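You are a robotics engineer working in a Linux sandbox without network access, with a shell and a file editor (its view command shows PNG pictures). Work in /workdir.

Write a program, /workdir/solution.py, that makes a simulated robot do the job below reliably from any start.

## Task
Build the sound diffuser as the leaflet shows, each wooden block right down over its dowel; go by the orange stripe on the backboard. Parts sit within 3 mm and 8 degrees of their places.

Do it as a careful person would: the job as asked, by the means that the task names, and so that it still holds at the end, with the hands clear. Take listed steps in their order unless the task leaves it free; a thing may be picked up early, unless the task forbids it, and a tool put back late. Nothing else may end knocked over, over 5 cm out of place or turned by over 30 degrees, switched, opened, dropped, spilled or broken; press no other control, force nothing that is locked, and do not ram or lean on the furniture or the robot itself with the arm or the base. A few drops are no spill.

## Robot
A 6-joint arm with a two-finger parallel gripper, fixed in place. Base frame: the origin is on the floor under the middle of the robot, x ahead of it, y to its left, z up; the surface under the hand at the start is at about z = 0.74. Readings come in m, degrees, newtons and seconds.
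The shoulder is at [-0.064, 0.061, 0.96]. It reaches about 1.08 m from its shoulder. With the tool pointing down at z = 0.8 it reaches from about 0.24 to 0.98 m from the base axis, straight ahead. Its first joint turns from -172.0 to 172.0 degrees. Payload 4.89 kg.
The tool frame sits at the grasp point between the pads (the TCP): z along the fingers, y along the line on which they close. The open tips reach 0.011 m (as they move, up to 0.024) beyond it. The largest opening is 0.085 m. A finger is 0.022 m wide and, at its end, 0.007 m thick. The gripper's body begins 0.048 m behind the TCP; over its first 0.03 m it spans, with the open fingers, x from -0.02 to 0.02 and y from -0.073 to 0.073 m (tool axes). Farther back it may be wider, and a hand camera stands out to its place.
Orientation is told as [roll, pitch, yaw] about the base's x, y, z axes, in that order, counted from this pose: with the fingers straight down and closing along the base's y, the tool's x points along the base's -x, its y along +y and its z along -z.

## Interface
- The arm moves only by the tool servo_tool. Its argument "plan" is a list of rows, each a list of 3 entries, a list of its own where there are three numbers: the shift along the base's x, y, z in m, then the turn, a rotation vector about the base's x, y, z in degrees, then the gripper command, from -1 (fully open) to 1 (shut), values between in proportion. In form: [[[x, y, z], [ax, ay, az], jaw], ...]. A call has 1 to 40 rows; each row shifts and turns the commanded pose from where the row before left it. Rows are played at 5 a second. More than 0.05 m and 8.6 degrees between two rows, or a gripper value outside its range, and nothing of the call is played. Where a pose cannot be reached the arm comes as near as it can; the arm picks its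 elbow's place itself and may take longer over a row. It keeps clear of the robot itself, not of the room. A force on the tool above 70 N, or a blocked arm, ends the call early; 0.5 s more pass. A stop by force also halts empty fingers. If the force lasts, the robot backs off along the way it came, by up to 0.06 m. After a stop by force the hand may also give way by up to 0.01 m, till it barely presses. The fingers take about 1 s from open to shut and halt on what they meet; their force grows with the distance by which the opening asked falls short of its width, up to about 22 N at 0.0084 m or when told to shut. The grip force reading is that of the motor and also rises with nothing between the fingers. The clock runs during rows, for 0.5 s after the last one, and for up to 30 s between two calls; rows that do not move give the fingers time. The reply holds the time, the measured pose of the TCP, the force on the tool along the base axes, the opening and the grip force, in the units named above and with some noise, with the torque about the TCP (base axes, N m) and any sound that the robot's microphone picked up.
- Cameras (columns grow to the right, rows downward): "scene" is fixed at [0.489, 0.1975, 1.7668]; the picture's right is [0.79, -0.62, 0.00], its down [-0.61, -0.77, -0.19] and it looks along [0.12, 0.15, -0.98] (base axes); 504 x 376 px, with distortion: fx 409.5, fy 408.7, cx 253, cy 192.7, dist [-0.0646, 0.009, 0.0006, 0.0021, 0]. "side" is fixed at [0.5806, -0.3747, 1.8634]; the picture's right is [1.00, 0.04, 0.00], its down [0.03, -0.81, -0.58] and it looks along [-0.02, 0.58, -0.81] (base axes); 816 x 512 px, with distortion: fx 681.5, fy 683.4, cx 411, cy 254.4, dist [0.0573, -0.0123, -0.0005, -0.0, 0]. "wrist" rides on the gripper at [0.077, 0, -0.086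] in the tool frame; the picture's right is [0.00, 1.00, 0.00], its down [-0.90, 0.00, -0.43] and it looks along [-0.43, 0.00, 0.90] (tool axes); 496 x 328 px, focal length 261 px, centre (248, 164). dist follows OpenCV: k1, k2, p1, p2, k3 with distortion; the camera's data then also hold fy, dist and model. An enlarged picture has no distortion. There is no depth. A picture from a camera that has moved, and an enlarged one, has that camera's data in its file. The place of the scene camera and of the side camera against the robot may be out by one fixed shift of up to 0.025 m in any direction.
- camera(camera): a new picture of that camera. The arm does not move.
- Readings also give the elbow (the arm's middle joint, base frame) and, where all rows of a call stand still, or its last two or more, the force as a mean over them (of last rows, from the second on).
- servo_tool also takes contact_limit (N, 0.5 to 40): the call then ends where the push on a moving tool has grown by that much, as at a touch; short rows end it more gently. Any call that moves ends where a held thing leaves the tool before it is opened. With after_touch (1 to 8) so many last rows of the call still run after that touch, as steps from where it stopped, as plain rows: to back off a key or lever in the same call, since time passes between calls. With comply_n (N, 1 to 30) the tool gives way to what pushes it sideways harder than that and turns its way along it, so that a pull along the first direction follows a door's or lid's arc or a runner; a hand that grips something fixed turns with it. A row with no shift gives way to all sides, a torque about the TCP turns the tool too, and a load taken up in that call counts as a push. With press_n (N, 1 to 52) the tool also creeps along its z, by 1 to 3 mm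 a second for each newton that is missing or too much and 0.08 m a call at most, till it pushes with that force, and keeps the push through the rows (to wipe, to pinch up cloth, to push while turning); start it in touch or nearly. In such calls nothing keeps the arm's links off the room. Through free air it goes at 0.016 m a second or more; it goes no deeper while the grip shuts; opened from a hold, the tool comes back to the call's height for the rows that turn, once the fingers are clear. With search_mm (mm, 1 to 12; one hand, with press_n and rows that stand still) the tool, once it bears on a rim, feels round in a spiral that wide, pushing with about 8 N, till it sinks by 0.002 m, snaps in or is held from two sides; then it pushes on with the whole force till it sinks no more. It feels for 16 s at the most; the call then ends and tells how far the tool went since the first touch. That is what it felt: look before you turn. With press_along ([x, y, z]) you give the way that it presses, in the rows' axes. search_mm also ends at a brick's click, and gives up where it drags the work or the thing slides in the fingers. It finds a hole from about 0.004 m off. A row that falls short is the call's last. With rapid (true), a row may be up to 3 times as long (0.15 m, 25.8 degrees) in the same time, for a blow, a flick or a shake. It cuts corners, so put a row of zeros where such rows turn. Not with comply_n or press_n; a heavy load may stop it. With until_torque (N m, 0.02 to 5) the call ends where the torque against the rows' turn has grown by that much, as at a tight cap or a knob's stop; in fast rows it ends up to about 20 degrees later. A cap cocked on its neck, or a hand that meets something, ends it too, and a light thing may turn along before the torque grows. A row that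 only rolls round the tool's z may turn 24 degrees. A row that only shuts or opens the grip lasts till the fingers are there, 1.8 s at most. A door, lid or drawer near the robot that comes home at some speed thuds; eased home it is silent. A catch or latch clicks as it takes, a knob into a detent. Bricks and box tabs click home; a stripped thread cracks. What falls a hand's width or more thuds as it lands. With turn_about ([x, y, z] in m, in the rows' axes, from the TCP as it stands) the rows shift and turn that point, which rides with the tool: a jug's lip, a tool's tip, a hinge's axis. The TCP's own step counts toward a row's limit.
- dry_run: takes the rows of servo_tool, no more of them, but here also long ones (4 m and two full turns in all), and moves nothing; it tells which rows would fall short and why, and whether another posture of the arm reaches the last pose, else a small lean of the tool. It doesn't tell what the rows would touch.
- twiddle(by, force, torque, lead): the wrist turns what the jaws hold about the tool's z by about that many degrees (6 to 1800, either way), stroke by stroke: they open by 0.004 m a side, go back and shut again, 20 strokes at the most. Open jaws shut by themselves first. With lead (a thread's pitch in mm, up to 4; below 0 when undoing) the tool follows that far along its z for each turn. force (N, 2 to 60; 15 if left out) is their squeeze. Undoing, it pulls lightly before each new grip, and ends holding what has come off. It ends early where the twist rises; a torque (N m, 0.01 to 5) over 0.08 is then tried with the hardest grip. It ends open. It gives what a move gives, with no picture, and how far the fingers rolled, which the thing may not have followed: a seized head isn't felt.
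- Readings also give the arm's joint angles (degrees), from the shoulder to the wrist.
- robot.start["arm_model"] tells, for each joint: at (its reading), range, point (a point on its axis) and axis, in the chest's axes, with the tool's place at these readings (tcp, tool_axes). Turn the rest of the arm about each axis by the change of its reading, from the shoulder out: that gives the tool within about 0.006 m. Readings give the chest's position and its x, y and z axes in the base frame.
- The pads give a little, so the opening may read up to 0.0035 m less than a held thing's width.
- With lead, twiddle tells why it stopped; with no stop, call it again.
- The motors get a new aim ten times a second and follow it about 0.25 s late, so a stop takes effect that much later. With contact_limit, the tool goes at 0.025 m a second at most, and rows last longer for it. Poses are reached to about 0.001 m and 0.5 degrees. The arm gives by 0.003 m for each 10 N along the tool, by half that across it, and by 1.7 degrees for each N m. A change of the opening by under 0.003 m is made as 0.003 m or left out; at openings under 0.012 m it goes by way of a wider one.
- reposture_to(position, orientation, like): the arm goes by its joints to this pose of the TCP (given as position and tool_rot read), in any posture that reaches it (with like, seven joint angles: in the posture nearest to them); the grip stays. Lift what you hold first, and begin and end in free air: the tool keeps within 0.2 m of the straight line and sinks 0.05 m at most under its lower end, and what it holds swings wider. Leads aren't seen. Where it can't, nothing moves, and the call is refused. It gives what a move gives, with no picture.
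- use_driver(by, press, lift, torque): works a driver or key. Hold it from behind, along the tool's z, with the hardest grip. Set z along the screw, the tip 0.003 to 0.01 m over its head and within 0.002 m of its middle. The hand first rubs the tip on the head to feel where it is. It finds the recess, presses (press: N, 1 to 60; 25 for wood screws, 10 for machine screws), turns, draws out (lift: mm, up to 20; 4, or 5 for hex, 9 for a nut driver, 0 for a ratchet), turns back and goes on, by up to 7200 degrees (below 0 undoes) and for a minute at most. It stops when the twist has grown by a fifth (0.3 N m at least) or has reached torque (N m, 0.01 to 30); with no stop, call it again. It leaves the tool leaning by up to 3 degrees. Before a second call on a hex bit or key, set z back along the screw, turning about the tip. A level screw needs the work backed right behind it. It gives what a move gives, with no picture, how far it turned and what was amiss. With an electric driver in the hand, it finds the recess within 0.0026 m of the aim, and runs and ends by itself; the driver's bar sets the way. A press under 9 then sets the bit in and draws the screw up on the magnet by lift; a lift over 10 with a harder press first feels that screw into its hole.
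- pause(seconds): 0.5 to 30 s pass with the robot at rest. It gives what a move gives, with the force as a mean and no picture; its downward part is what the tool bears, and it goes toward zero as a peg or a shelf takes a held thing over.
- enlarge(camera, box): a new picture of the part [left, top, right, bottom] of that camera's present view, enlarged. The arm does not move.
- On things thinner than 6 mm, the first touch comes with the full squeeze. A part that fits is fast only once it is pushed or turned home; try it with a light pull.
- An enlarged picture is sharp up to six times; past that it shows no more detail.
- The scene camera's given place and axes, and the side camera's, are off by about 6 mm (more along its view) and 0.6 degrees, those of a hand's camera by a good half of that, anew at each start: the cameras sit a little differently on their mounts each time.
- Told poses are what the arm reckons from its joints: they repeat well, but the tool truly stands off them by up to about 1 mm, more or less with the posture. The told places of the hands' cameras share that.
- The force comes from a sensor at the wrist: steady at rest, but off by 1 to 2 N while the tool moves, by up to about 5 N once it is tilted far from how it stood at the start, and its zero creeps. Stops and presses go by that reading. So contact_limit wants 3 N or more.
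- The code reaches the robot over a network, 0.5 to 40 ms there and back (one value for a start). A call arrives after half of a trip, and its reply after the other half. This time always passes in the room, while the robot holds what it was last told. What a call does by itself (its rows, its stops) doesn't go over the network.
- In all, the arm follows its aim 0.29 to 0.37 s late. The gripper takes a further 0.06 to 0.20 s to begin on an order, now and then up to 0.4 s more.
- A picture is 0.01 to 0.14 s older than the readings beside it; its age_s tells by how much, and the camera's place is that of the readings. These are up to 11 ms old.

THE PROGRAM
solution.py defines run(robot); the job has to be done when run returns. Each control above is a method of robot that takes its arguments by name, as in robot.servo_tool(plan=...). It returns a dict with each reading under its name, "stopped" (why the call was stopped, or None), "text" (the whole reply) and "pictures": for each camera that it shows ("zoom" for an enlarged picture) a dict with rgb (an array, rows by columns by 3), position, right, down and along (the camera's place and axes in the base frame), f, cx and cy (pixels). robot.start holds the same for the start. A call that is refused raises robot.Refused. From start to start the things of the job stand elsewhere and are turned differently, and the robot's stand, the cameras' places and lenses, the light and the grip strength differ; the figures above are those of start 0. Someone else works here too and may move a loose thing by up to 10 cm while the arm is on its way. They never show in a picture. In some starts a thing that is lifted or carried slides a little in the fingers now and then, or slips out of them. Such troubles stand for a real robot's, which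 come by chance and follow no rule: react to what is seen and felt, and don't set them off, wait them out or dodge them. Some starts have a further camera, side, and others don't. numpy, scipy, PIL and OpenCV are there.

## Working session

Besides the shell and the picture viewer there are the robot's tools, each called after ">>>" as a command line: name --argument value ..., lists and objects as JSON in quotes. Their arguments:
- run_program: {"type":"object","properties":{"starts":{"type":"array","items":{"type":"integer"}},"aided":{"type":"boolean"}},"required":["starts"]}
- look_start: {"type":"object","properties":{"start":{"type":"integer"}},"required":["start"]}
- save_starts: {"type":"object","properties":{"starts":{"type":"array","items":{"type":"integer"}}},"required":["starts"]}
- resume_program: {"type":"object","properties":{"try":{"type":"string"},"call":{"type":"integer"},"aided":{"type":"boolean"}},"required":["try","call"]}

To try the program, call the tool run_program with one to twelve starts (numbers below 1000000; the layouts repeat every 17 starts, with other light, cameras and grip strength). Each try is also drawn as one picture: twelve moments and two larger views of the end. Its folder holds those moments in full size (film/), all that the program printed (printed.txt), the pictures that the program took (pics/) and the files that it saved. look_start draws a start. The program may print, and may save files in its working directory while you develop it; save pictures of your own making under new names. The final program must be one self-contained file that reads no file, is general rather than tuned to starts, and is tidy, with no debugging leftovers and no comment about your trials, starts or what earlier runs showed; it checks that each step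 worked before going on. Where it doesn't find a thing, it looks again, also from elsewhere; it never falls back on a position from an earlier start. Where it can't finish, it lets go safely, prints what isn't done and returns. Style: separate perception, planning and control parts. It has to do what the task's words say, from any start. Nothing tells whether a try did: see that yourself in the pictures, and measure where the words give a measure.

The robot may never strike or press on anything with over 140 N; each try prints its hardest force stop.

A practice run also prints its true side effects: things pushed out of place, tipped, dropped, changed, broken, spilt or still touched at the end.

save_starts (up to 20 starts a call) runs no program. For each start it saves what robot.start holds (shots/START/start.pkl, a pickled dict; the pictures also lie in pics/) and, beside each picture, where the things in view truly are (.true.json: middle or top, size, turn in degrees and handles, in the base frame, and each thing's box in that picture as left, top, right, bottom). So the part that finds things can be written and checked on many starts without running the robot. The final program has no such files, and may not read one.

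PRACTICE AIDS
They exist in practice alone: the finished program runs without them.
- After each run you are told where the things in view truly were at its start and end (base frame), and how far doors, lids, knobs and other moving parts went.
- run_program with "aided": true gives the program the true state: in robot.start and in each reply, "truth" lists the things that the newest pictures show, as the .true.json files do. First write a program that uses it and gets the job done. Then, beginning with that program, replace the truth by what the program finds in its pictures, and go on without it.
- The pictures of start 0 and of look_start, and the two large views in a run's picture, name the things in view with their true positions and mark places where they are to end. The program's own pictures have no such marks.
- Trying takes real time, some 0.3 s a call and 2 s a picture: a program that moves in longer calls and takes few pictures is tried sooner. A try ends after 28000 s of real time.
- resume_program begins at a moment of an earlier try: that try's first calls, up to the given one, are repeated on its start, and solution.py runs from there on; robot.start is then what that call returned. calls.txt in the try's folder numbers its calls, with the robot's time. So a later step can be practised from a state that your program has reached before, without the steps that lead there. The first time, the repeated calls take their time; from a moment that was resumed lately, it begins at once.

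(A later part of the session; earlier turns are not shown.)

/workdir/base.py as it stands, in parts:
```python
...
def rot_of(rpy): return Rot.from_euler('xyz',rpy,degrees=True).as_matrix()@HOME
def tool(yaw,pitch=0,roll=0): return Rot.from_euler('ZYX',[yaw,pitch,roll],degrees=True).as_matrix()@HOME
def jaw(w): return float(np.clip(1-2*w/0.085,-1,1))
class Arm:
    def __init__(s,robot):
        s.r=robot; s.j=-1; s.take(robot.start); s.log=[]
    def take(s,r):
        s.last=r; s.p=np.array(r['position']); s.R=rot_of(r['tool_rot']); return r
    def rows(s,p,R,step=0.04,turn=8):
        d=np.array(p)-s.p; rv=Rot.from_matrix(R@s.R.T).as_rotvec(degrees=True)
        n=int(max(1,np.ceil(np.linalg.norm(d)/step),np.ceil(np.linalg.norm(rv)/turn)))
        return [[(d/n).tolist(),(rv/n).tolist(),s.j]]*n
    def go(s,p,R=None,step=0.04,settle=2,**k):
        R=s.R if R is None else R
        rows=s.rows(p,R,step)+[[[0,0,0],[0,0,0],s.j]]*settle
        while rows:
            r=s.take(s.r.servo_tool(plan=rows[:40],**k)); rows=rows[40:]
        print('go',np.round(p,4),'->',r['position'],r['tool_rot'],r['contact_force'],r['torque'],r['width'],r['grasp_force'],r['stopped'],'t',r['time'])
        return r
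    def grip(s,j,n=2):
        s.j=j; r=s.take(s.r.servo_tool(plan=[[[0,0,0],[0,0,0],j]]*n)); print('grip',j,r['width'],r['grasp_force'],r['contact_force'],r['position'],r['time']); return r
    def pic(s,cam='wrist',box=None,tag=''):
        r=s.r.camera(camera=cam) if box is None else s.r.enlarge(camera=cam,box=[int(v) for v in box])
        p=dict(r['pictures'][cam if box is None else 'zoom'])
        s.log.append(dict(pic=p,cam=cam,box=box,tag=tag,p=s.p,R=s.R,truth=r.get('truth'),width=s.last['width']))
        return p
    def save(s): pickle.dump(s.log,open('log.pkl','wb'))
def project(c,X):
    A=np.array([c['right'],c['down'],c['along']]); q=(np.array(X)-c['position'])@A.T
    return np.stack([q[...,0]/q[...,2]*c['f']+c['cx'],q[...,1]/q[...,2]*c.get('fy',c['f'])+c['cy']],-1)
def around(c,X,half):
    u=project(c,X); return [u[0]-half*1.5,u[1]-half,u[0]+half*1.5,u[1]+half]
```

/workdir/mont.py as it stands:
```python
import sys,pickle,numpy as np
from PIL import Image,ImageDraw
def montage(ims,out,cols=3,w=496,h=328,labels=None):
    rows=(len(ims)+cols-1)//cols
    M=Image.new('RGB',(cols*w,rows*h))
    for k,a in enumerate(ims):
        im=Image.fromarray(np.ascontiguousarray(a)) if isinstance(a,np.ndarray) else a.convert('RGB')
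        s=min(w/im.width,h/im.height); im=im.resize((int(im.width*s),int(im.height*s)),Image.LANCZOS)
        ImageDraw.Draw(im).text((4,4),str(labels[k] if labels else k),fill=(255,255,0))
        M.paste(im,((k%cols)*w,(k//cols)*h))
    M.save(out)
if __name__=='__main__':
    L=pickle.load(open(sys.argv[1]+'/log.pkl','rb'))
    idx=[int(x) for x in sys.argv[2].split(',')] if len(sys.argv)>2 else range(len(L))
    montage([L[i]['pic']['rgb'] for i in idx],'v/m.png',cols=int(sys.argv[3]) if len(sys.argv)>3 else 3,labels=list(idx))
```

```bash
cd /workdir; grep -v "^{'name'" runs/004_start3/printed.txt | cut -c1-220 | grep -v "^joint\|^elbow\|^chest" | tail -42; python3 - <<'E'
from base import *
from mont import montage
L=pickle.load(open('runs/004_start3/log.pkl','rb'))
montage([L[i]['pic']['rgb'] for i in (0,2,6,8)],'v/m.png',cols=2,w=816,h=510)
montage([L[i]['pic']['rgb'] for i in (12,13,14,16,17,18,19,20,22)],'v/m2.png',cols=3)
for i in (0,2,6,8):
    c=L[i]['pic']; print(c['f'],np.linalg.norm(c['position']-L[i]['p']),project(c,L[i]['p']),L[i]['width'])
for l in L[12:]: print([(t['centre'],t['tilt']) for t in l['truth'][:2]],l['p'])
E
```

```text
go [0.5  0.25 1.05] -> [0.4998, 0.2501, 1.0498] [0.0, 0.0, 0.1] [0.2, -0.9, 0.4] [0.13, 0.03, 0.0] 0.0853 0.0 None t 2.8
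go [0.5  0.25 1.  ] -> [0.5, 0.2509, 1.0006] [-0.5, 44.1, -33.6] [-0.6, -2.1, 1.3] [0.09, -0.17, -0.15] 0.0853 0.1 None t 5.2
grip -1 0.0853 0.1 [-0.6, -1.8, 1.2] [0.4999, 0.2509, 1.0006] 6.2
grip -0.3176470588235294 0.0564 0.2 [-0.8, -2.1, 1.7] [0.4999, 0.2509, 1.0006] 7.9
grip -0.0352941176470587 0.0443 0.1 [-0.7, -2.1, 1.6] [0.4999, 0.2509, 1.0006] 9.3
grip 0.10588235294117654 0.0383 0.0 [-1.0, -2.2, 1.6] [0.4999, 0.2509, 1.0006] 10.5
go [0.5  0.25 1.  ] -> [0.4999, 0.2494, 1.0004] [-44.1, 0.3, -122.6] [-0.7, -1.5, 0.9] [0.08, -0.16, -0.13] 0.0383 0.0 None t 14.0
grip 0.10588235294117654 0.0383 0.1 [-0.3, -1.6, 0.9] [0.4999, 0.2494, 1.0005] 15.0
grip -1 0.0853 0.1 [-0.3, -1.8, 1.2] [0.4999, 0.2494, 1.0005] 16.6
go [0.5  0.25 1.  ] -> [0.5, 0.249, 1.0006] [0.0, -0.2, 44.9] [0.5, -0.6, 0.3] [0.09, 0.08, 0.01] 0.0853 0.0 None t 22.0
go [0.507 0.496 0.913] -> [0.5074, 0.4963, 0.9126] [-0.2, 0.0, 88.9] [0.3, -0.3, 0.1] [0.04, 0.04, -0.01] 0.0853 0.1 None t 24.4
grip -0.3176470588235294 0.0564 0.1 [0.4, -0.2, 0.0] [0.5074, 0.4963, 0.9126] 26.0
go [0.507 0.496 0.813] -> [0.5069, 0.4954, 0.8131] [0.2, 0.1, 89.1] [0.2, 0.0, 0.7] [0.01, 0.01, 0.01] 0.0564 0.2 None t 27.6
go [0.507 0.496 0.779] -> [0.5071, 0.4957, 0.7793] [0.2, 0.1, 89.1] [0.1, 0.1, 1.2] [-0.01, 0.01, 0.02] 0.0564 0.0 None t 29.4
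grip 1 0.0383 37.6 [-0.2, 0.1, 1.4] [0.507, 0.4957, 0.7794] 31.0
go [0.507  0.4957 0.8794] -> [0.5071, 0.4958, 0.8793] [0.2, 0.1, 89.1] [-0.3, 0.0, -0.2] [0.0, -0.04, 0.01] 0.0383 37.9 None t 32.6
go [0.7241 0.4848 0.88  ] -> [0.7239, 0.4848, 0.8802] [-0.2, -0.2, 45.0] [0.9, 0.0, 0.4] [-0.01, 0.13, 0.01] 0.0383 37.6 None t 34.9
go [0.7241 0.4848 0.819 ] -> [0.7241, 0.4856, 0.8183] [-0.1, 0.0, 45.1] [0.0, -0.8, 0.6] [0.1, 0.01, 0.0] 0.0383 37.1 None t 36.3
go [0.7241 0.4848 0.819 ] -> [0.7245, 0.4842, 0.8194] [-0.1, 0.1, 45.1] [-0.3, -0.1, 0.1] [0.01, -0.07, 0.0] 0.0383 37.6 None t 37.5
go [0.7241 0.4848 0.784 ] -> [0.7243, 0.4851, 0.7974] [-0.1, 0.1, 45.1] [0.7, -0.7, 1.4] [0.03, 0.11, 0.02] 0.0383 38.2 stopped in row 8: the force on the tool changed by as much as was asked; the commanded pose now lies
time: 39.5
position: [0.7243, 0.4851, 0.7974]
tool_rot: [-0.1, 0.1, 45.1]
contact_force: [0.7, -0.7, 1.4]
torque: [0.03, 0.11, 0.02]
width: 0.0383
grasp_force: 38.2
stopped in row 8: the force on the tool changed by as much as was asked; the commanded pose now lies on the row's line, as far along as the tool got
time: 56.7
position: [0.7239, 0.482, 0.7969]
tool_rot: [0.2, 0.1, 44.3]
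contact_force: [-5.2, 10.0, 8.4]
mean force: [0.12, -0.18, 7.56]
torque: [0.06, 0.27, -0.04]
width: 0.0383
grasp_force: 38.0
the tool went since the first touch: [-0.0003, -0.0029, -0.0004]
grip -0.17647058823529416 0.0505 0.1 [0.6, 0.3, 0.1] [0.7238, 0.4821, 0.7969] 58.5
go [0.7238 0.4821 0.8969] -> [0.7258, 0.4773, 0.8925] [0.2, 0.1, 44.3] [0.3, 0.3, 0.6] [-0.03, 0.06, 0.0] 0.0505 0.1 None t 60.1
1639.3 0.8262773928893372 [390.16505399 394.97608846] 0.0853
1639.3 0.8262773928893372 [390.16505399 394.97608846] 0.0564
1639.3 0.8262773928893372 [390.16505399 394.97608846] 0.0383
1639.3 0.826935190930946 [390.15356244 394.37464744] 0.0383
[([0.693, 0.482, 0.766], 0), ([0.507, 0.496, 0.763], 0)] [0.5071 0.4957 0.7793]
[([0.693, 0.482, 0.766], 0), ([0.507, 0.496, 0.764], 0)] [0.507  0.4957 0.7794]
[([0.693, 0.482, 0.766], 0), ([0.507, 0.496, 0.764], 0)] [0.507  0.4957 0.7794]
[([0.693, 0.482, 0.766], 0), ([0.507, 0.496, 0.863], 0)] [0.5071 0.4958 0.8793]
[([0.693, 0.482, 0.766], 0), ([0.507, 0.496, 0.863], 0)] [0.5071 0.4958 0.8793]
[([0.693, 0.482, 0.766], 0), ([0.724, 0.485, 0.864], 0)] [0.7239 0.4848 0.8802]
[([0.693, 0.482, 0.766], 0), ([0.725, 0.484, 0.803], 0)] [0.7245 0.4842 0.8194]
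[([0.693, 0.482, 0.766], 0), ([0.724, 0.485, 0.782], 0)] [0.7243 0.4851 0.7974]
[([0.693, 0.48, 0.766], 0), ([0.724, 0.482, 0.782], 0)] [0.7239 0.482  0.7969]
[([0.693, 0.48, 0.766], 0), ([0.724, 0.482, 0.781], 0)] [0.7258 0.4773 0.8925]
[([0.693, 0.48, 0.766], 0), ([0.724, 0.482, 0.781], 0)] [0.7258 0.4773 0.8925]
```

View /workdir/v/m.png

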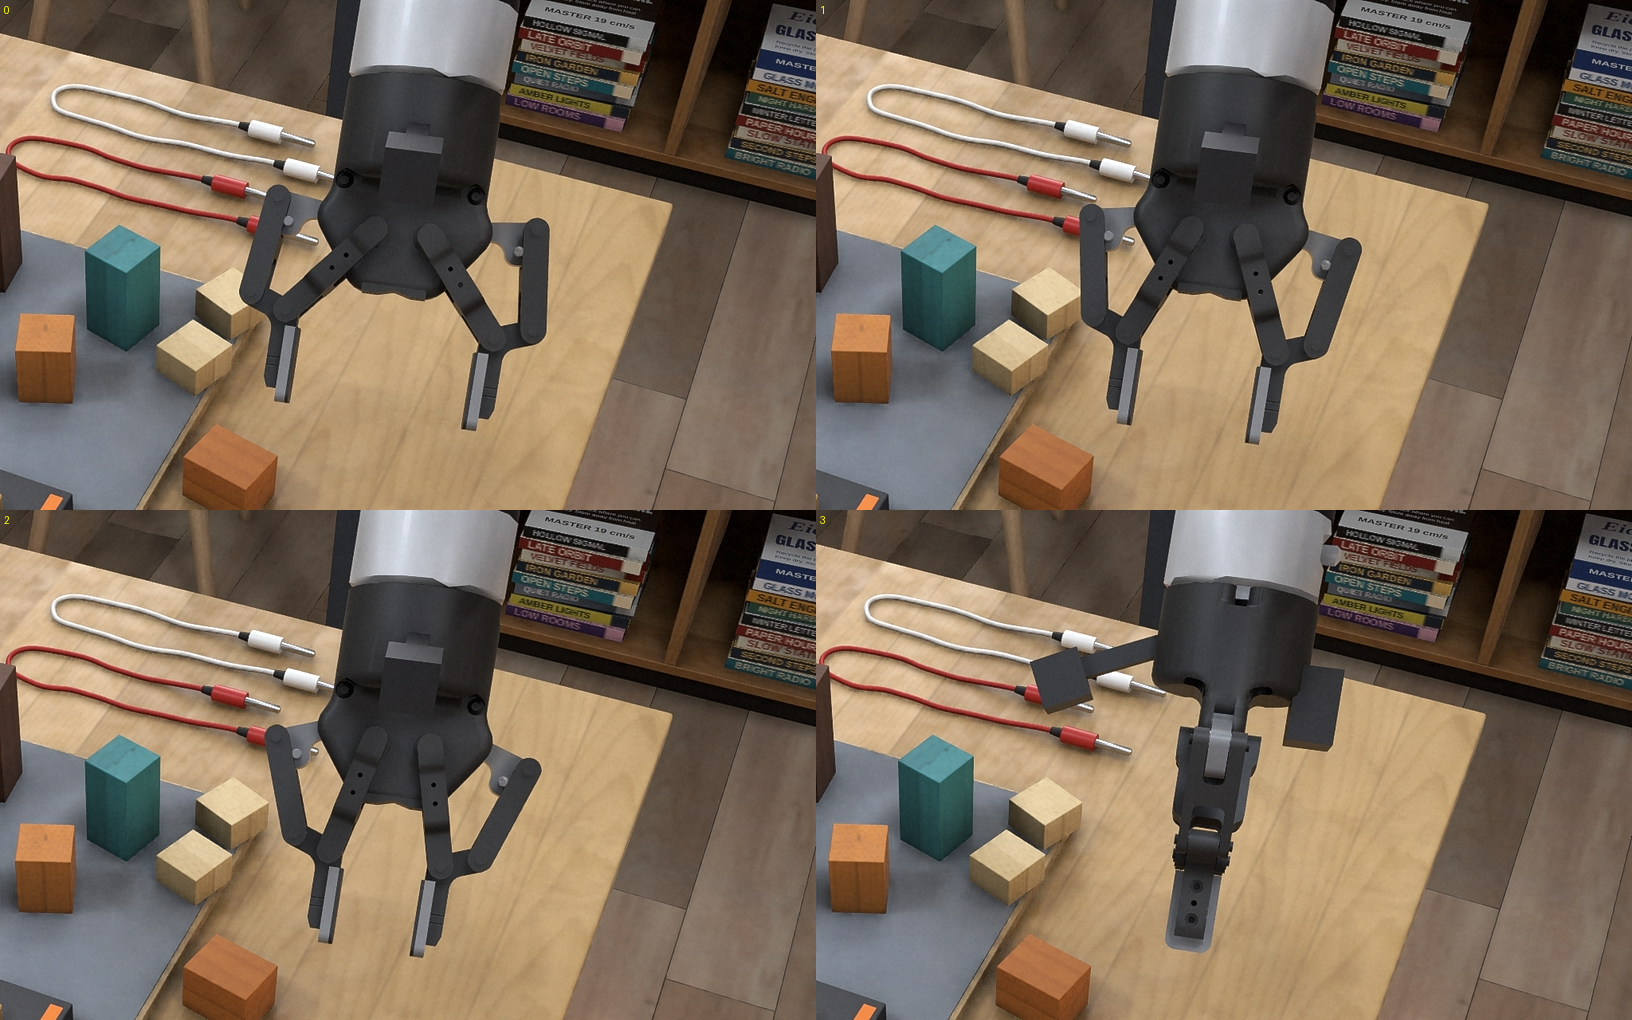

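View /workdir/v/m2.png

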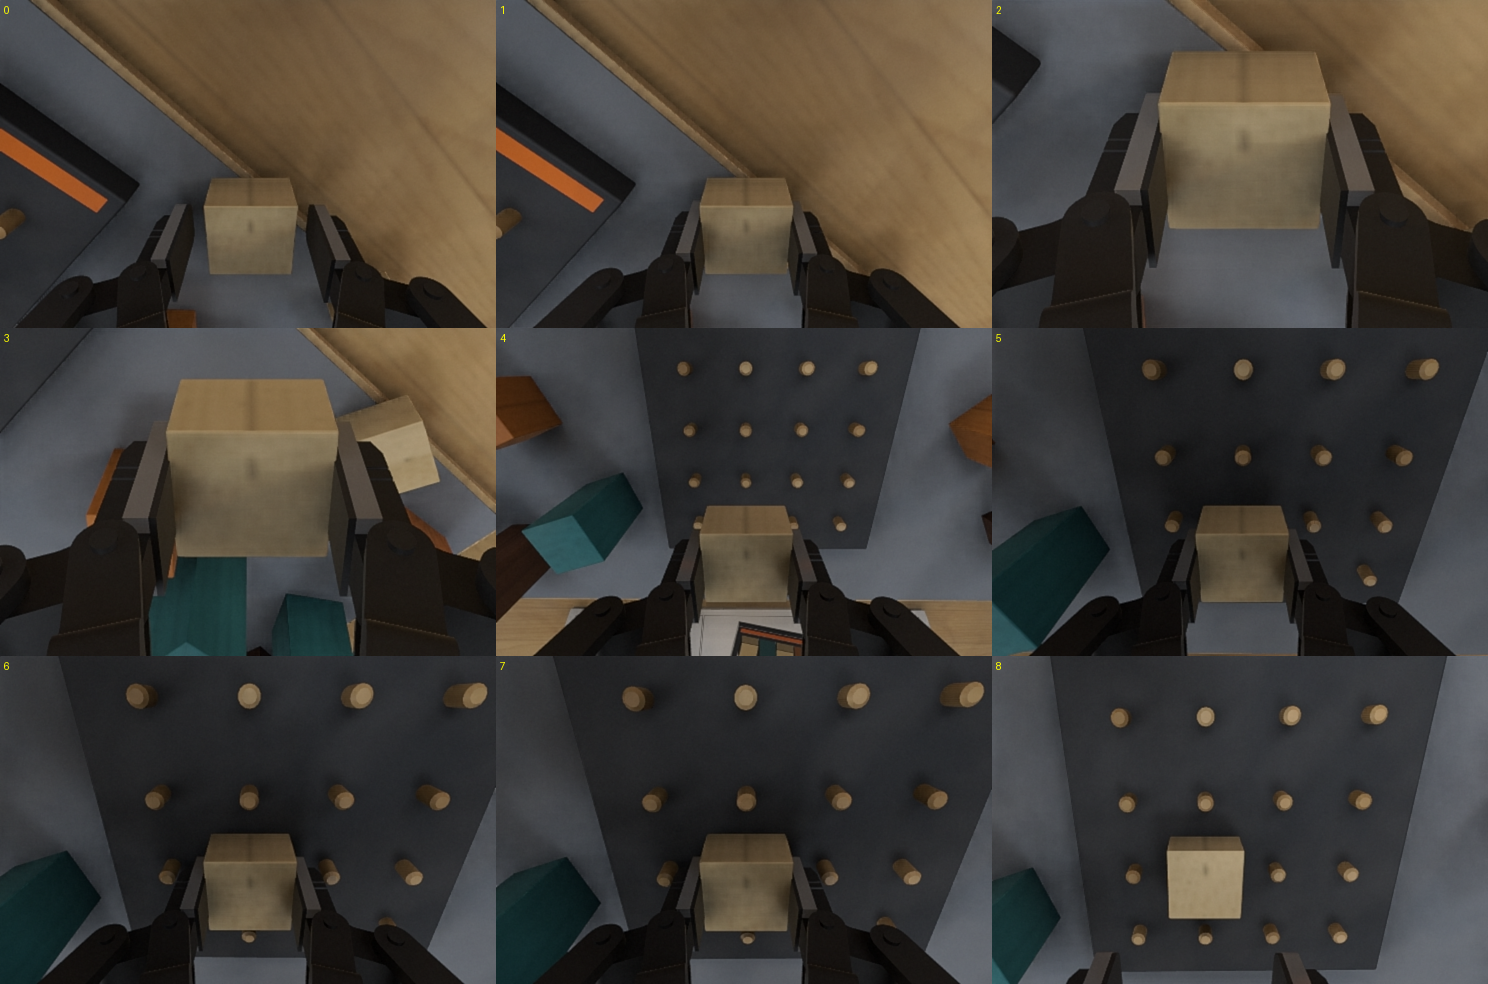

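```bash
cd /workdir
python3 - <<'E'
s=open('base.py').read()
a=s.index('class Arm'); b=s.index('    def grip')
s=s[:a]+'''class Arm:
    def __init__(s,robot):
        s.r=robot; s.j=-1; s.take(robot.start); s.log=[]; s.cp=s.p.copy(); s.cR=s.R.copy(); s.verbose=True
    def take(s,r):
        s.last=r; s.p=np.array(r['position']); s.R=rot_of(r['tool_rot']); return r
    def go(s,p,R=None,step=0.04,settle=2,**k):
        R=s.cR if R is None else R
        d=np.array(p)-s.cp; rv=Rot.from_matrix(R@s.cR.T).as_rotvec(degrees=True)
        n=int(max(1,np.ceil(np.linalg.norm(d)/step),np.ceil(np.linalg.norm(rv)/8)))
        rows=[[(d/n).tolist(),(rv/n).tolist(),s.j]]*n+[[[0,0,0],[0,0,0],s.j]]*settle
        while rows:
            r=s.take(s.r.servo_tool(plan=rows[:40],**k)); rows=rows[40:]
        if r['stopped']:
            u=d/max(np.linalg.norm(d),1e-9); s.cp=s.cp+u*((s.p-s.cp)@u)
        else: s.cp=np.array(p,float)
        s.cR=R
        if s.verbose or r['stopped']: print('go',np.round(p,4),'err',np.round((s.p-p)*1000,1),np.round(Rot.from_matrix(s.R@R.T).as_rotvec(degrees=True),2),r['contact_force'],r['torque'],r['width'],str(r['stopped'])[:40],'t',r['time'])
        return r
    def exact(s,p,R):
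        s.go(p,R)
        for k in range(2):
            s.go(s.cp+(p-s.p),R@s.R.T@s.cR); print('   left',np.round((s.p-p)*1000,1),np.round(Rot.from_matrix(s.R@R.T).as_rotvec(degrees=True),2))
'''+s[b:]
open('base.py','w').write(s)
E
cat base.py - > solution.py <<'E'
def run(robot):
    a=Arm(robot); T=robot.start['truth']; P=robot.start['pictures']
    Bt=[t for t in T if 'board' in t['name']][0]; B=np.array(Bt['centre'])
    blk=[t for t in T if t['size'][2]==0.025 and t['tilt']==0][0]; c=np.array(blk['centre'])
    yaw=(blk['yaw']%90)
    a.go(c+[0,0,0.25],tool(yaw)); a.grip(jaw(0.056))
    a.exact(c+[0,0,0.05],tool(yaw)); a.go(a.cp+[0,0,0.7805-a.p[2]],step=0.01)
    a.grip(1)
    a.go(a.cp+[0,0,0.15])
    th=np.radians(Bt['yaw']); R=np.array([[np.cos(th),-np.sin(th)],[np.sin(th),np.cos(th)]])
    zs=0.7805+0.018
    Rt=tool(Bt['yaw']+90)
    t=B[:2]+R@[0.02,0.024]
    a.go([*t,0.88],Rt); a.exact(np.array([*t,zs+0.02]),Rt); c0=a.cp.copy()
    for off in [(0,0),(1,0),(-1,0),(0,1),(0,-1),(1.6,0),(-1.6,0),(0,1.6),(0,-1.6),(2.3,0),(-2.3,0),(0,2.3),(0,-2.3),(3,0),(-3,0)]:
        a.verbose=False
        a.go(c0+[*(R@off*0.001),0]); p0=a.p.copy()
        r=a.go(a.cp-[0,0,0.024],step=0.004,settle=0,contact_limit=5)
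        r=a.take(robot.pause(seconds=0.5))
        print(off,'start',np.round((p0[:2]-t)@R*1000,1),'end',np.round((a.p[:2]-t)@R*1000,1),'dz',round((a.p[2]-zs)*1000,1),r['contact_force'],[(x['centre'],x['tilt']) for x in r['truth'][:2]])
        a.go([*a.cp[:2],c0[2]])
    a.go(a.cp+[0,0,0.2]); a.verbose=True
    a.go([0.5,0.25,1.0],Rt)
    d=P['side']['position']-a.p; yw=np.degrees(np.arctan2(d[1],d[0]))
    a.go([0.5,0.25,1.05],tool(yw,0)); a.go([0.5,0.25,1.05],tool(yw,-90)); a.pic('side',around(P['side'],a.p,50))
    a.save()
E
```

```text
(no output)
```

>>> run_program --starts '[10]' --aided true

```text
start 10: the program ran to its end; ended at 116 s after 77 calls; force stops 0; side effects: df block8 is still touched; picture: runs/005_start10/film.png
truly, at the start (base frame, m): diffuser backboard middle [0.623, 0.411, 0.766], turned -45.0 degrees; diffuser block middle [0.46, 0.46, 0.763], turned -49.0 degrees; diffuser block middle [0.727, 0.192, 0.763], turned -43.0 degrees; diffuser block middle [0.753, 0.139, 0.763], turned -123.0 degrees; diffuser block middle [0.366, 0.581, 0.776], turned -32.0 degrees; diffuser block middle [0.404, 0.515, 0.763], turned -38.0 degrees; diffuser block middle [0.675, 0.233, 0.776], turned 142.0 degrees; diffuser block middle [0.541, 0.555, 0.776], turned -132.0 degrees; diffuser block middle [0.779, 0.25, 0.776], turned -126.0 degrees; diffuser block middle [0.829, 0.181, 0.788], turned -140.0 degrees; diffuser block middle [0.431, 0.663, 0.788], turned -42.0 degrees; diffuser block middle [0.492, 0.594, 0.788], turned 16.0 degrees; diffuser block middle [0.712, 0.312, 0.788], turned -91.0 degrees; diffuser block middle [0.834, 0.303, 0.801], turned -139.0 degrees; diffuser block middle [0.885, 0.249, 0.801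], turned -33.0 degrees; diffuser block middle [0.492, 0.689, 0.801], turned 107.0 degrees
truly, at the end (base frame, m): diffuser backboard middle [0.621, 0.41, 0.766], turned -45.0 degrees; diffuser block middle [0.502, 0.233, 1.048], turned -174.0 degrees; diffuser block middle [0.727, 0.192, 0.763], turned -43.0 degrees; diffuser block middle [0.753, 0.139, 0.763], turned -123.0 degrees; diffuser block middle [0.366, 0.581, 0.776], turned -32.0 degrees; diffuser block middle [0.404, 0.515, 0.763], turned -38.0 degrees; diffuser block middle [0.675, 0.233, 0.776], turned 142.0 degrees; diffuser block middle [0.541, 0.555, 0.776], turned -132.0 degrees; diffuser block middle [0.779, 0.25, 0.776], turned -126.0 degrees; diffuser block middle [0.829, 0.181, 0.788], turned -140.0 degrees; diffuser block middle [0.431, 0.663, 0.788], turned -42.0 degrees; diffuser block middle [0.492, 0.594, 0.788], turned 16.0 degrees; diffuser block middle [0.712, 0.312, 0.788], turned -91.0 degrees; diffuser block middle [0.834, 0.303, 0.801], turned -139.0 degrees; diffuser block middle [0.885, 0.249, 0.801], turned -33.0 degrees; diffuser block middle [0.492, 0.689, 0.801], turned 107.0 degrees
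] 0.0384 stopped in row 6: the force on the tool  t 63.1
(0, 1.6) start [-0.1  1.9] end [0.1 1.7] dz 10.8 [-0.4, -0.2, 0.1] [([0.622, 0.41, 0.766], 0), ([0.655, 0.414, 0.792], 1)]
go [0.653  0.4134 0.7952] err [ 0.3  0.3 12.7] [ 0.14  0.14 -0.3 ] [0.2, 0.4, -0.1] [-0.06, 0.02, 0.0] 0.0384 stopped in row 6: the force on the tool  t 68.6
(0, -1.6) start [-0.3 -1.4] end [-0.4 -0.7] dz 9.7 [0.3, 0.6, -0.2] [([0.622, 0.41, 0.766], 0), ([0.653, 0.413, 0.791], 1)]
go [0.6558 0.4129 0.7952] err [-0.7  0.1 13.5] [ 0.28  0.14 -0.3 ] [-0.8, 0.8, 0.8] [0.07, 0.01, 0.02] 0.0384 stopped in row 6: the force on the tool  t 74.1
(2.3, 0) start [ 2.  -0.2] end [1.6 0.2] dz 10.6 [-0.2, 0.4, -0.1] [([0.622, 0.41, 0.766], 0), ([0.655, 0.412, 0.792], 1)]
go [0.6525 0.4161 0.7952] err [ 0.5 -0.6 14. ] [ 0.14 -0.   -0.3 ] [1.4, -1.0, 0.4] [-0.04, -0.03, 0.01] 0.0384 stopped in row 6: the force on the tool  t 79.5
(-2.3, 0) start [-2.4  0.5] end [-2.5  0.3] dz 11.2 [2.1, -1.3, 0.6] [([0.622, 0.41, 0.766], 0), ([0.652, 0.415, 0.793], 1)]
go [0.6558 0.4161 0.7952] err [-0.1 -0.5 14.8] [-0. -0.  0.] [-0.1, -0.5, 0.6] [-0.01, 0.06, 0.03] 0.0384 stopped in row 5: the force on the tool  t 84.8
(0, 2.3) start [-0.1  2.5] end [-0.1  2.5] dz 11.7 [0.2, -0.1, 0.2] [([0.622, 0.41, 0.766], 0), ([0.655, 0.415, 0.793], 1)]
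go [0.6525 0.4129 0.7952] err [ 0.3 -0.1 13. ] [ 0.14 -0.14  0.  ] [1.3, 1.2, -1.0] [0.06, -0.03, 0.02] 0.0384 stopped in row 6: the force on the tool  t 90.2
(0, -2.3) start [-0.2 -1.7] end [-0.1 -1.9] dz 10.0 [0.0, -0.3, -0.2] [([0.622, 0.41, 0.766], 0), ([0.652, 0.412, 0.791], 1)]
go [0.6563 0.4124 0.7952] err [-1.   0.4 13.9] [ 0.14 -0.    0.  ] [-0.6, 1.3, 0.5] [0.06, 0.04, 0.02] 0.0384 stopped in row 6: the force on the tool  t 95.6
(3, 0) start [ 2.9 -0.2] end [2.  0.1] dz 11.1 [-0.2, 0.2, 0.3] [([0.622, 0.41, 0.766], 0), ([0.655, 0.412, 0.792], 1)]
go [0.652  0.4166 0.7952] err [ 0.6 -1.2 14. ] [-0.07 -0.21  0.  ] [2.0, -1.3, 0.6] [-0.04, -0.11, 0.04] 0.0384 stopped in row 6: the force on the tool  t 101.0
(-3, 0) start [-3.1  0.1] end [-2.4 -0. ] dz 10.9 [2.0, -1.7, 0.7] [([0.621, 0.41, 0.766], 0), ([0.652, 0.415, 0.793], 1)]
go [0.5  0.25 1.  ] err [-0.2 -0.5  0.2] [-0.07 -0.07  0.2 ] [0.1, 0.3, 0.1] [-0.02, 0.03, 0.02] 0.0384 None t 107.9
go [0.5  0.25 1.05] err [ 0.1 -0.6 -0.2] [-0.11  0.09  0.02] [0.1, 0.2, -0.2] [0.0, 0.0, 0.02] 0.0384 None t 112.4
go [0.5  0.25 1.05] err [ 0.5 -0.4 -0.6] [2.01 1.48 0.12] [2.2, 0.7, 0.9] [0.13, -0.02, -0.32] 0.0384 None t 116.0
```

```bash
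cd /workdir; cat runs/005*/printed.txt | grep -v "stopped in row" | cut -c1-200; python3 mont.py runs/005* 0 1
```

```text
go [0.46  0.46  1.013] err [0.2 0.3 0.2] [-0.07  0.08 -0.3 ] [-0.2, -0.5, 0.3] [0.06, -0.04, 0.02] 0.0852 None t 2.4
grip -0.3176470588235294 0.0564 0.1 [-0.1, -0.2, 0.3] [0.4602, 0.4603, 1.0132] 4.1
go [0.46  0.46  0.813] err [ 0.3 -0.2 -0.1] [-0.07  0.08  0.2 ] [0.0, 0.1, -0.2] [0.0, -0.02, 0.02] 0.0564 None t 6.3
go [0.4597 0.4602 0.8131] err [-0.2  0.1 -0.2] [-0.13  0.15 -0.1 ] [-0.5, 0.3, 0.2] [-0.03, -0.1, 0.01] 0.0564 None t 7.6
   left [-0.5  0.3 -0.1] [-0.07  0.08 -0.3 ]
go [0.4602 0.4599 0.8132] err [ 0.2 -0.  -0.2] [ 0.28 -0.02  0.1 ] [-0.1, 0.3, 0.2] [-0.03, -0.01, 0.0] 0.0564 None t 8.9
   left [ 0.4 -0.1 -0. ] [ 0.41 -0.17  0.2 ]
go [0.4602 0.4599 0.7807] err [ 0.3  0.1 -0.1] [ 0.28 -0.02  0.1 ] [0.1, 0.4, 0.3] [-0.05, 0.01, 0.01] 0.0564 None t 10.9
grip 1 0.0384 23.8 [0.2, 0.5, 0.6] [0.4605, 0.4601, 0.7807] 12.4
go [0.4602 0.4599 0.9307] err [-0.1  0.1  0.1] [-0.  -0.   0.1] [0.1, 0.0, -0.2] [0.0, 0.02, 0.0] 0.0384 None t 14.4
go [0.6541 0.4138 0.88  ] err [-0.4 -0.5  0.2] [ 0.21 -0.07 -0.1 ] [-0.1, 0.0, 0.0] [0.0, -0.02, -0.01] 0.0384 None t 16.7
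go [0.6541 0.4138 0.8185] err [-0.  -0.3 -0.4] [ 0.21 -0.07 -0.1 ] [0.3, -0.3, 0.1] [0.05, 0.06, 0.02] 0.0384 None t 18.3
go [0.6541 0.4142 0.8189] err [-0.  -0.7 -0.7] [ 0.42 -0.14 -0.2 ] [0.4, -0.2, 0.3] [0.03, 0.07, 0.02] 0.0384 None t 19.6
   left [-0.  -0.3 -0.3] [ 0.21 -0.07 -0.1 ]
go [0.6541 0.4145 0.8192] err [-0.  -0.9  0.1] [ 0.21  0.07 -0.3 ] [-0.2, -0.3, -0.1] [0.05, -0.01, 0.02] 0.0384 None t 21.0
   left [-0.  -0.2  0.8] [-0.21  0.21 -0.1 ]
(0, 0) start [ 0.1 -0.1] end [-0.1  0.5] dz 0.7 [0.0, -0.1, 0.4] [([0.623, 0.411, 0.766], 0), ([0.654, 0.413, 0.782], 1)]
(1, 0) start [-0.2  0.3] end [0.4 0.4] dz 0.4 [0.2, 0.1, -0.1] [([0.623, 0.411, 0.766], 0), ([0.654, 0.413, 0.782], 1)]
(-1, 0) start [-1.4 -0.3] end [-0.8  0. ] dz 9.9 [0.2, -0.2, -0.7] [([0.622, 0.411, 0.766], 0), ([0.653, 0.414, 0.791], 1)]
(0, 1) start [-0.6  1.3] end [-0.4  1.2] dz 10.0 [-0.2, -0.3, -0.1] [([0.622, 0.411, 0.766], 0), ([0.654, 0.414, 0.791], 1)]
(0, -1) start [ 0.  -0.7] end [ 0.2 -0.1] dz 9.7 [0.1, -0.5, -0.2] [([0.622, 0.41, 0.766], 0), ([0.653, 0.413, 0.791], 1)]
(1.6, 0) start [1.4 0.5] end [0.7 0.1] dz 9.9 [0.0, 0.0, 0.1] [([0.622, 0.41, 0.766], 0), ([0.654, 0.413, 0.791], 1)]
(-1.6, 0) start [-2.   0.5] end [-2.   0.4] dz 10.6 [0.6, -0.3, 0.0] [([0.622, 0.41, 0.766], 0), ([0.653, 0.415, 0.792], 1)]
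(0, 1.6) start [-0.1  1.9] end [0.1 1.7] dz 10.8 [-0.4, -0.2, 0.1] [([0.622, 0.41, 0.766], 0), ([0.655, 0.414, 0.792], 1)]
(0, -1.6) start [-0.3 -1.4] end [-0.4 -0.7] dz 9.7 [0.3, 0.6, -0.2] [([0.622, 0.41, 0.766], 0), ([0.653, 0.413, 0.791], 1)]
(2.3, 0) start [ 2.  -0.2] end [1.6 0.2] dz 10.6 [-0.2, 0.4, -0.1] [([0.622, 0.41, 0.766], 0), ([0.655, 0.412, 0.792], 1)]
(-2.3, 0) start [-2.4  0.5] end [-2.5  0.3] dz 11.2 [2.1, -1.3, 0.6] [([0.622, 0.41, 0.766], 0), ([0.652, 0.415, 0.793], 1)]
(0, 2.3) start [-0.1  2.5] end [-0.1  2.5] dz 11.7 [0.2, -0.1, 0.2] [([0.622, 0.41, 0.766], 0), ([0.655, 0.415, 0.793], 1)]
(0, -2.3) start [-0.2 -1.7] end [-0.1 -1.9] dz 10.0 [0.0, -0.3, -0.2] [([0.622, 0.41, 0.766], 0), ([0.652, 0.412, 0.791], 1)]
(3, 0) start [ 2.9 -0.2] end [2.  0.1] dz 11.1 [-0.2, 0.2, 0.3] [([0.622, 0.41, 0.766], 0), ([0.655, 0.412, 0.792], 1)]
(-3, 0) start [-3.1  0.1] end [-2.4 -0. ] dz 10.9 [2.0, -1.7, 0.7] [([0.621, 0.41, 0.766], 0), ([0.652, 0.415, 0.793], 1)]
go [0.5  0.25 1.  ] err [-0.2 -0.5  0.2] [-0.07 -0.07  0.2 ] [0.1, 0.3, 0.1] [-0.02, 0.03, 0.02] 0.0384 None t 107.9
go [0.5  0.25 1.05] err [ 0.1 -0.6 -0.2] [-0.11  0.09  0.02] [0.1, 0.2, -0.2] [0.0, 0.0, 0.02] 0.0384 None t 112.4
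go [0.5  0.25 1.05] err [ 0.5 -0.4 -0.6] [2.01 1.48 0.12] [2.2, 0.7, 0.9] [0.13, -0.02, -0.32] 0.0384 None t 116.0
```

View /workdir/v/m.png

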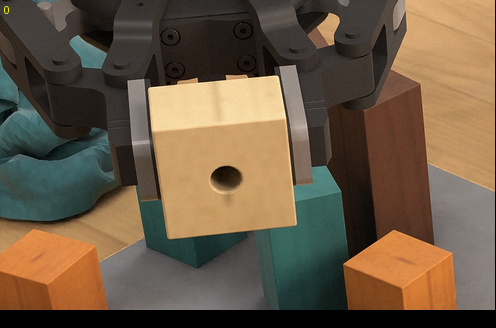

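```bash
cd /workdir; cat base.py - > solution.py <<'E'
def run(robot):
    a=Arm(robot); T=robot.start['truth']; P=robot.start['pictures']; a.verbose=False
    Bt=[t for t in T if 'board' in t['name']][0]; B=np.array(Bt['centre'])
    blk=[t for t in T if t['size'][2]==0.075 and t['tilt']==0][3]; c=np.array(blk['centre'])
    yaw=(blk['yaw']%90)
    a.go([*c[:2],1.0],tool(yaw)); a.grip(jaw(0.056))
    a.go([*c[:2],0.87]); a.go([*c[:2],0.8305],step=0.01)
    a.grip(1)
    a.go(a.cp+[0,0,0.15])
    th=np.radians(Bt['yaw']); R=np.array([[np.cos(th),-np.sin(th)],[np.sin(th),np.cos(th)]])
    zs=0.8305+0.018
    Rt=tool(Bt['yaw']+90)
    t=B[:2]+R@[0.02,0.024]
    a.go([*t,0.95],Rt); a.go(np.array([*t,zs+0.02]),Rt); c0=a.cp.copy()
    def rep(tag,r): print(tag,'end',np.round((a.p[:2]-t)@R*1000,1),'dz',round((a.p[2]-zs)*1000,1),r['contact_force'],[(x['centre'],x['tilt']) for x in r['truth'] if 'board' in x['name'] or abs(x['centre'][0]-t[0])+abs(x['centre'][1]-t[1])<0.02],r['time'])
    for off in [(0,0),(1.2,0),(-1.2,0),(0,1.2),(0,-1.2),(2,0),(-2,0),(0,2),(0,-2),(3,0),(0,3)]:
        a.go(c0+[*(R@off*0.001),0]); p0=a.p.copy()
        r=a.go(a.cp-[0,0,0.026],step=0.002,settle=0,contact_limit=12)
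        rep(str(off)+str(np.round((p0[:2]-t)@R*1000,1)),r)
        if a.p[2]-zs>0.003:
            r=a.take(robot.servo_tool(plan=[[[0,0,0],[0,0,0],1]]*8,press_n=14)); rep('   press',r)
        if a.p[2]-zs>0.003:
            r=a.take(robot.servo_tool(plan=[[[0,0,0],[0,0,0],1]]*5,press_n=12,search_mm=4)); rep('   search',r); print(r['text'].split('\n')[-1], r['stopped'])
        a.cp=a.p.copy()
        a.go([*a.cp[:2],c0[2]]); a.go(c0); a.cp=a.p.copy()
E
```

```text
(no output)
```

>>> run_program --starts '[8]' --aided true

```text
start 8: the program ran to its end; ended at 105 s after 56 calls; force stops 0; side effects: df block5 is still touched; picture: runs/006_start8/film.png
truly, at the start (base frame, m): diffuser backboard middle [0.587, 0.517, 0.766], turned -45.0 degrees; diffuser block middle [0.447, 0.566, 0.763], turned -27.0 degrees; diffuser block middle [0.65, 0.279, 0.763], turned 52.0 degrees; diffuser block middle [0.772, 0.242, 0.763], turned -11.0 degrees; diffuser block middle [0.294, 0.641, 0.776], turned 23.0 degrees; diffuser block middle [0.341, 0.587, 0.763], turned -138.0 degrees; diffuser block middle [0.597, 0.326, 0.776], turned 36.0 degrees; diffuser block middle [0.499, 0.624, 0.776], turned 40.0 degrees; diffuser block middle [0.755, 0.362, 0.776], turned -49.0 degrees; diffuser block middle [0.826, 0.291, 0.788], turned 154.0 degrees; diffuser block middle [0.406, 0.748, 0.788], turned 154.0 degrees; diffuser block middle [0.409, 0.647, 0.788], turned -18.0 degrees; diffuser block middle [0.701, 0.408, 0.788], turned 40.0 degrees; diffuser block middle [0.819, 0.426, 0.801], turned -43.0 degrees; diffuser block middle [0.874, 0.371, 0.801], turned -46.0 degrees; diffuser block middle [0.461, 0.798, 0.801], turned 99.0 degrees
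truly, at the end (base frame, m): diffuser backboard middle [0.587, 0.517, 0.766], turned -45.0 degrees; diffuser block middle [0.447, 0.566, 0.763], turned -27.0 degrees; diffuser block middle [0.65, 0.279, 0.763], turned 52.0 degrees; diffuser block middle [0.772, 0.242, 0.763], turned -11.0 degrees; diffuser block middle [0.294, 0.641, 0.776], turned 23.0 degrees; diffuser block middle [0.341, 0.587, 0.763], turned -138.0 degrees; diffuser block middle [0.597, 0.326, 0.776], turned 36.0 degrees; diffuser block middle [0.499, 0.624, 0.776], turned 40.0 degrees; diffuser block middle [0.755, 0.362, 0.776], turned -49.0 degrees; diffuser block middle [0.827, 0.291, 0.788], turned 154.0 degrees; diffuser block middle [0.406, 0.748, 0.788], turned 154.0 degrees; diffuser block middle [0.409, 0.647, 0.788], turned -18.0 degrees; diffuser block middle [0.618, 0.519, 0.823], turned 45.0 degrees; diffuser block middle [0.819, 0.426, 0.801], turned -43.0 degrees; diffuser block middle [0.874, 0.371, 0.801], turned -46.0 degrees; diffuser block middle [0.461, 0.798, 0.801], turned 99.0 degrees
  ] [0.0, 0.0, 1.1] [0.04, -0.03, 0.0] 0.0384 stopped in row 14: the force on the tool t 42.7
(0, 1.2)[-0.6  1. ] end [0.2 0.8] dz -0.6 [0.0, 0.0, 1.1] [([0.587, 0.517, 0.766], 0), ([0.619, 0.52, 0.807], 0)] 42.7
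go [0.6173 0.519  0.8425] err [0.  0.8 5.6] [-0.07 -0.07 -0.  ] [0.8, 0.7, 1.6] [0.06, -0.08, 0.01] 0.0384 stopped in row 14: the force on the tool t 50.3
(0, -1.2)[-0.8 -1.4] end [-0.6 -0.6] dz -0.4 [0.8, 0.7, 1.6] [([0.587, 0.517, 0.766], 0), ([0.618, 0.52, 0.807], 0)] 50.3
go [0.6195 0.5184 0.8425] err [-0.4  0.8 14. ] [ 0.14  0.28 -0.  ] [0.0, 0.5, -1.2] [0.01, 0.08, 0.0] 0.0384 stopped in row 11: the force on the tool t 57.0
(2, 0)[ 1.1 -0.3] end [1.1 0.3] dz 8.0 [0.0, 0.5, -1.2] [([0.587, 0.517, 0.766], 0), ([0.619, 0.519, 0.815], 1)] 57.0
   press end [0.9 0.5] dz -1.2 [-4.4, 0.5, 13.4] [([0.587, 0.517, 0.766], 0), ([0.619, 0.52, 0.806], 0)] 59.3
go [0.6167 0.5212 0.8425] err [ 1.2 -0.5  4.8] [ 0.07  0.07 -0.  ] [0.5, -1.0, 1.4] [0.0, -0.12, 0.0] 0.0384 stopped in row 14: the force on the tool t 67.1
(-2, 0)[-1.5 -0.3] end [-0.8  0.5] dz -1.2 [0.5, -1.0, 1.4] [([0.587, 0.517, 0.766], 0), ([0.618, 0.52, 0.807], 0)] 67.1
(0, 2)[0.2 1.5] end [0. 1.] dz -1.5 [-2.9, -1.7, 10.5] [([0.587, 0.517, 0.766], 0), ([0.619, 0.52, 0.807], 1)] 74.5
(0, -2)[-0.1 -1.9] end [ 0.3 -1.2] dz -1.3 [1.0, 1.7, 10.3] [([0.587, 0.517, 0.766], 0), ([0.618, 0.519, 0.807], 1)] 81.9
go [0.6202 0.5177 0.8425] err [-0.2  1.2 14.1] [0.28 0.28 0.  ] [-0.7, 1.2, 0.4] [0.04, 0.05, 0.01] 0.0384 stopped in row 11: the force on the tool t 88.4
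(3, 0)[2.6 0.4] end [2.  0.7] dz 8.1 [-0.7, 1.2, 0.4] [([0.587, 0.517, 0.766], 0), ([0.62, 0.519, 0.816], 1)] 88.4
   press end [2.3 0.6] dz 7.2 [-2.6, 1.1, 13.3] [([0.587, 0.517, 0.766], 0), ([0.62, 0.519, 0.816], 1)] 90.7
   search end [ 0.6 -0.4] dz -2.7 [-0.6, 0.4, 1.2] [([0.587, 0.517, 0.766], 0), ([0.618, 0.519, 0.807], 0)] 93.2
stopped in row 5: it sank and bears again, or is held from two sides; the commanded pose is now the measured one stopped in row 5: it sank and bears again, or is held from two sides; the commanded pose is now the measured one
go [0.6202 0.5219 0.8425] err [ 0.6  0.7 13.8] [ 0.14 -1.13  0.09] [0.1, 0.1, -0.1] [-0.02, 0.01, 0.01] 0.0384 stopped in row 12: the force on the tool t 99.9
(0, 3)[-0.2  3. ] end [-0.1  3.9] dz 7.8 [0.1, 0.1, -0.1] [([0.587, 0.517, 0.766], 0), ([0.621, 0.522, 0.818], 2)] 99.9
   press end [0.8 3.3] dz -2.7 [-4.2, -3.8, 12.4] [([0.587, 0.517, 0.766], 0), ([0.62, 0.521, 0.807], 3)] 102.2
```

```bash
cd /workdir; cat runs/006*/printed.txt | grep -v "stopped in row" | cut -c1-200
```

```text
grip -0.3176470588235294 0.0564 0.1 [0.2, -0.4, 0.0] [0.7008, 0.4079, 0.9996] 4.2
grip 1 0.0384 23.1 [0.3, -0.3, 0.9] [0.701, 0.4078, 0.8302] 9.5
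(0, 0)[ 0.4 -0.2] end [0.5 0. ] dz -0.4 [0.3, -0.1, 1.4] [([0.587, 0.517, 0.766], 0), ([0.619, 0.519, 0.807], 0)] 19.9
(1.2, 0)[ 0.2 -0. ] end [ 0.6 -0. ] dz -0.5 [0.0, 0.5, 1.2] [([0.587, 0.517, 0.766], 0), ([0.619, 0.519, 0.806], 0)] 27.5
(-1.2, 0)[-1.7 -0.3] end [-0.6  0.3] dz -0.4 [1.2, -0.8, 0.7] [([0.587, 0.517, 0.766], 0), ([0.618, 0.52, 0.807], 0)] 35.1
(0, 1.2)[-0.6  1. ] end [0.2 0.8] dz -0.6 [0.0, 0.0, 1.1] [([0.587, 0.517, 0.766], 0), ([0.619, 0.52, 0.807], 0)] 42.7
(0, -1.2)[-0.8 -1.4] end [-0.6 -0.6] dz -0.4 [0.8, 0.7, 1.6] [([0.587, 0.517, 0.766], 0), ([0.618, 0.52, 0.807], 0)] 50.3
(2, 0)[ 1.1 -0.3] end [1.1 0.3] dz 8.0 [0.0, 0.5, -1.2] [([0.587, 0.517, 0.766], 0), ([0.619, 0.519, 0.815], 1)] 57.0
   press end [0.9 0.5] dz -1.2 [-4.4, 0.5, 13.4] [([0.587, 0.517, 0.766], 0), ([0.619, 0.52, 0.806], 0)] 59.3
(-2, 0)[-1.5 -0.3] end [-0.8  0.5] dz -1.2 [0.5, -1.0, 1.4] [([0.587, 0.517, 0.766], 0), ([0.618, 0.52, 0.807], 0)] 67.1
(0, 2)[0.2 1.5] end [0. 1.] dz -1.5 [-2.9, -1.7, 10.5] [([0.587, 0.517, 0.766], 0), ([0.619, 0.52, 0.807], 1)] 74.5
(0, -2)[-0.1 -1.9] end [ 0.3 -1.2] dz -1.3 [1.0, 1.7, 10.3] [([0.587, 0.517, 0.766], 0), ([0.618, 0.519, 0.807], 1)] 81.9
(3, 0)[2.6 0.4] end [2.  0.7] dz 8.1 [-0.7, 1.2, 0.4] [([0.587, 0.517, 0.766], 0), ([0.62, 0.519, 0.816], 1)] 88.4
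   press end [2.3 0.6] dz 7.2 [-2.6, 1.1, 13.3] [([0.587, 0.517, 0.766], 0), ([0.62, 0.519, 0.816], 1)] 90.7
   search end [ 0.6 -0.4] dz -2.7 [-0.6, 0.4, 1.2] [([0.587, 0.517, 0.766], 0), ([0.618, 0.519, 0.807], 0)] 93.2
(0, 3)[-0.2  3. ] end [-0.1  3.9] dz 7.8 [0.1, 0.1, -0.1] [([0.587, 0.517, 0.766], 0), ([0.621, 0.522, 0.818], 2)] 99.9
   press end [0.8 3.3] dz -2.7 [-4.2, -3.8, 12.4] [([0.587, 0.517, 0.766], 0), ([0.62, 0.521, 0.807], 3)] 102.2
```

```bash
cd /workdir
cat base.py - > solution.py <<'E'
CAM=np.array([0.077,0,-0.086]); AL=np.array([-0.43,0,0.903])
def aim(X,R,dist): return np.array(X)-R@(CAM+AL*dist)
def run(robot):
    a=Arm(robot); T=robot.start['truth']; P=robot.start['pictures']; a.verbose=False
    Bt=[t for t in T if 'board' in t['name']][0]; B=np.array(Bt['centre'])
    u=a.p[:2]/np.linalg.norm(a.p[:2])
    a.go([*(u*0.36),1.08]); s=a.pic('scene',tag='scene')
    a.pic('scene',around(s,B,45),tag='sceneboard')
    a.pic('scene',around(s,B+[0.2,0.15,0.05],75),tag='sceneleaf')
    az=np.degrees(np.arctan2(B[1],B[0]))
    for yaw,pitch,roll in[(0,0,0),(80,5,0),(-80,5,0),(0,25,18),(0,-15,-15)]:
        R=tool(az+yaw,pitch,roll); a.go(aim(B,R,0.27),R); a.pic(box=[98,64,398,264],tag='calib')
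    R=tool(45,-20); a.go(aim(B+[0.17,0.17,0.05],R,0.36),R); a.pic(box=[98,30,398,230],tag='leaf')
    for s in(-0.3,-0.16,0,0.16,0.3):
        R=tool(45,0); a.go(aim(B+np.array([0.707,-0.707,0])*s+[0.03,0.03,0],R,0.38),R); a.pic(tag='survey')
    bl=[t for t in T if 'block' in t['name']]
    rng=np.random.default_rng(int(B[0]*1e4))
    pick=[t for t in bl if t['tilt']]+[ [t for t in bl if t['size'][2]==h and not t['tilt']][rng.integers(2)] for h in(0.025,0.05,0.075,0.1)]
    for t in pick:
        c=np.array(t['centre']); az=np.degrees(np.arctan2(c[1],c[0]))
        for yaw in(-45,45):
            R=tool(az+yaw); a.go(aim(c,R,0.22+t['size'][2]/2+ (0.05 if t['size'][2]<0.06 else 0.02)),R); a.pic(box=[138,91,358,237],tag=('close',t))
    a.save()
E
```

```text
(no output)
```

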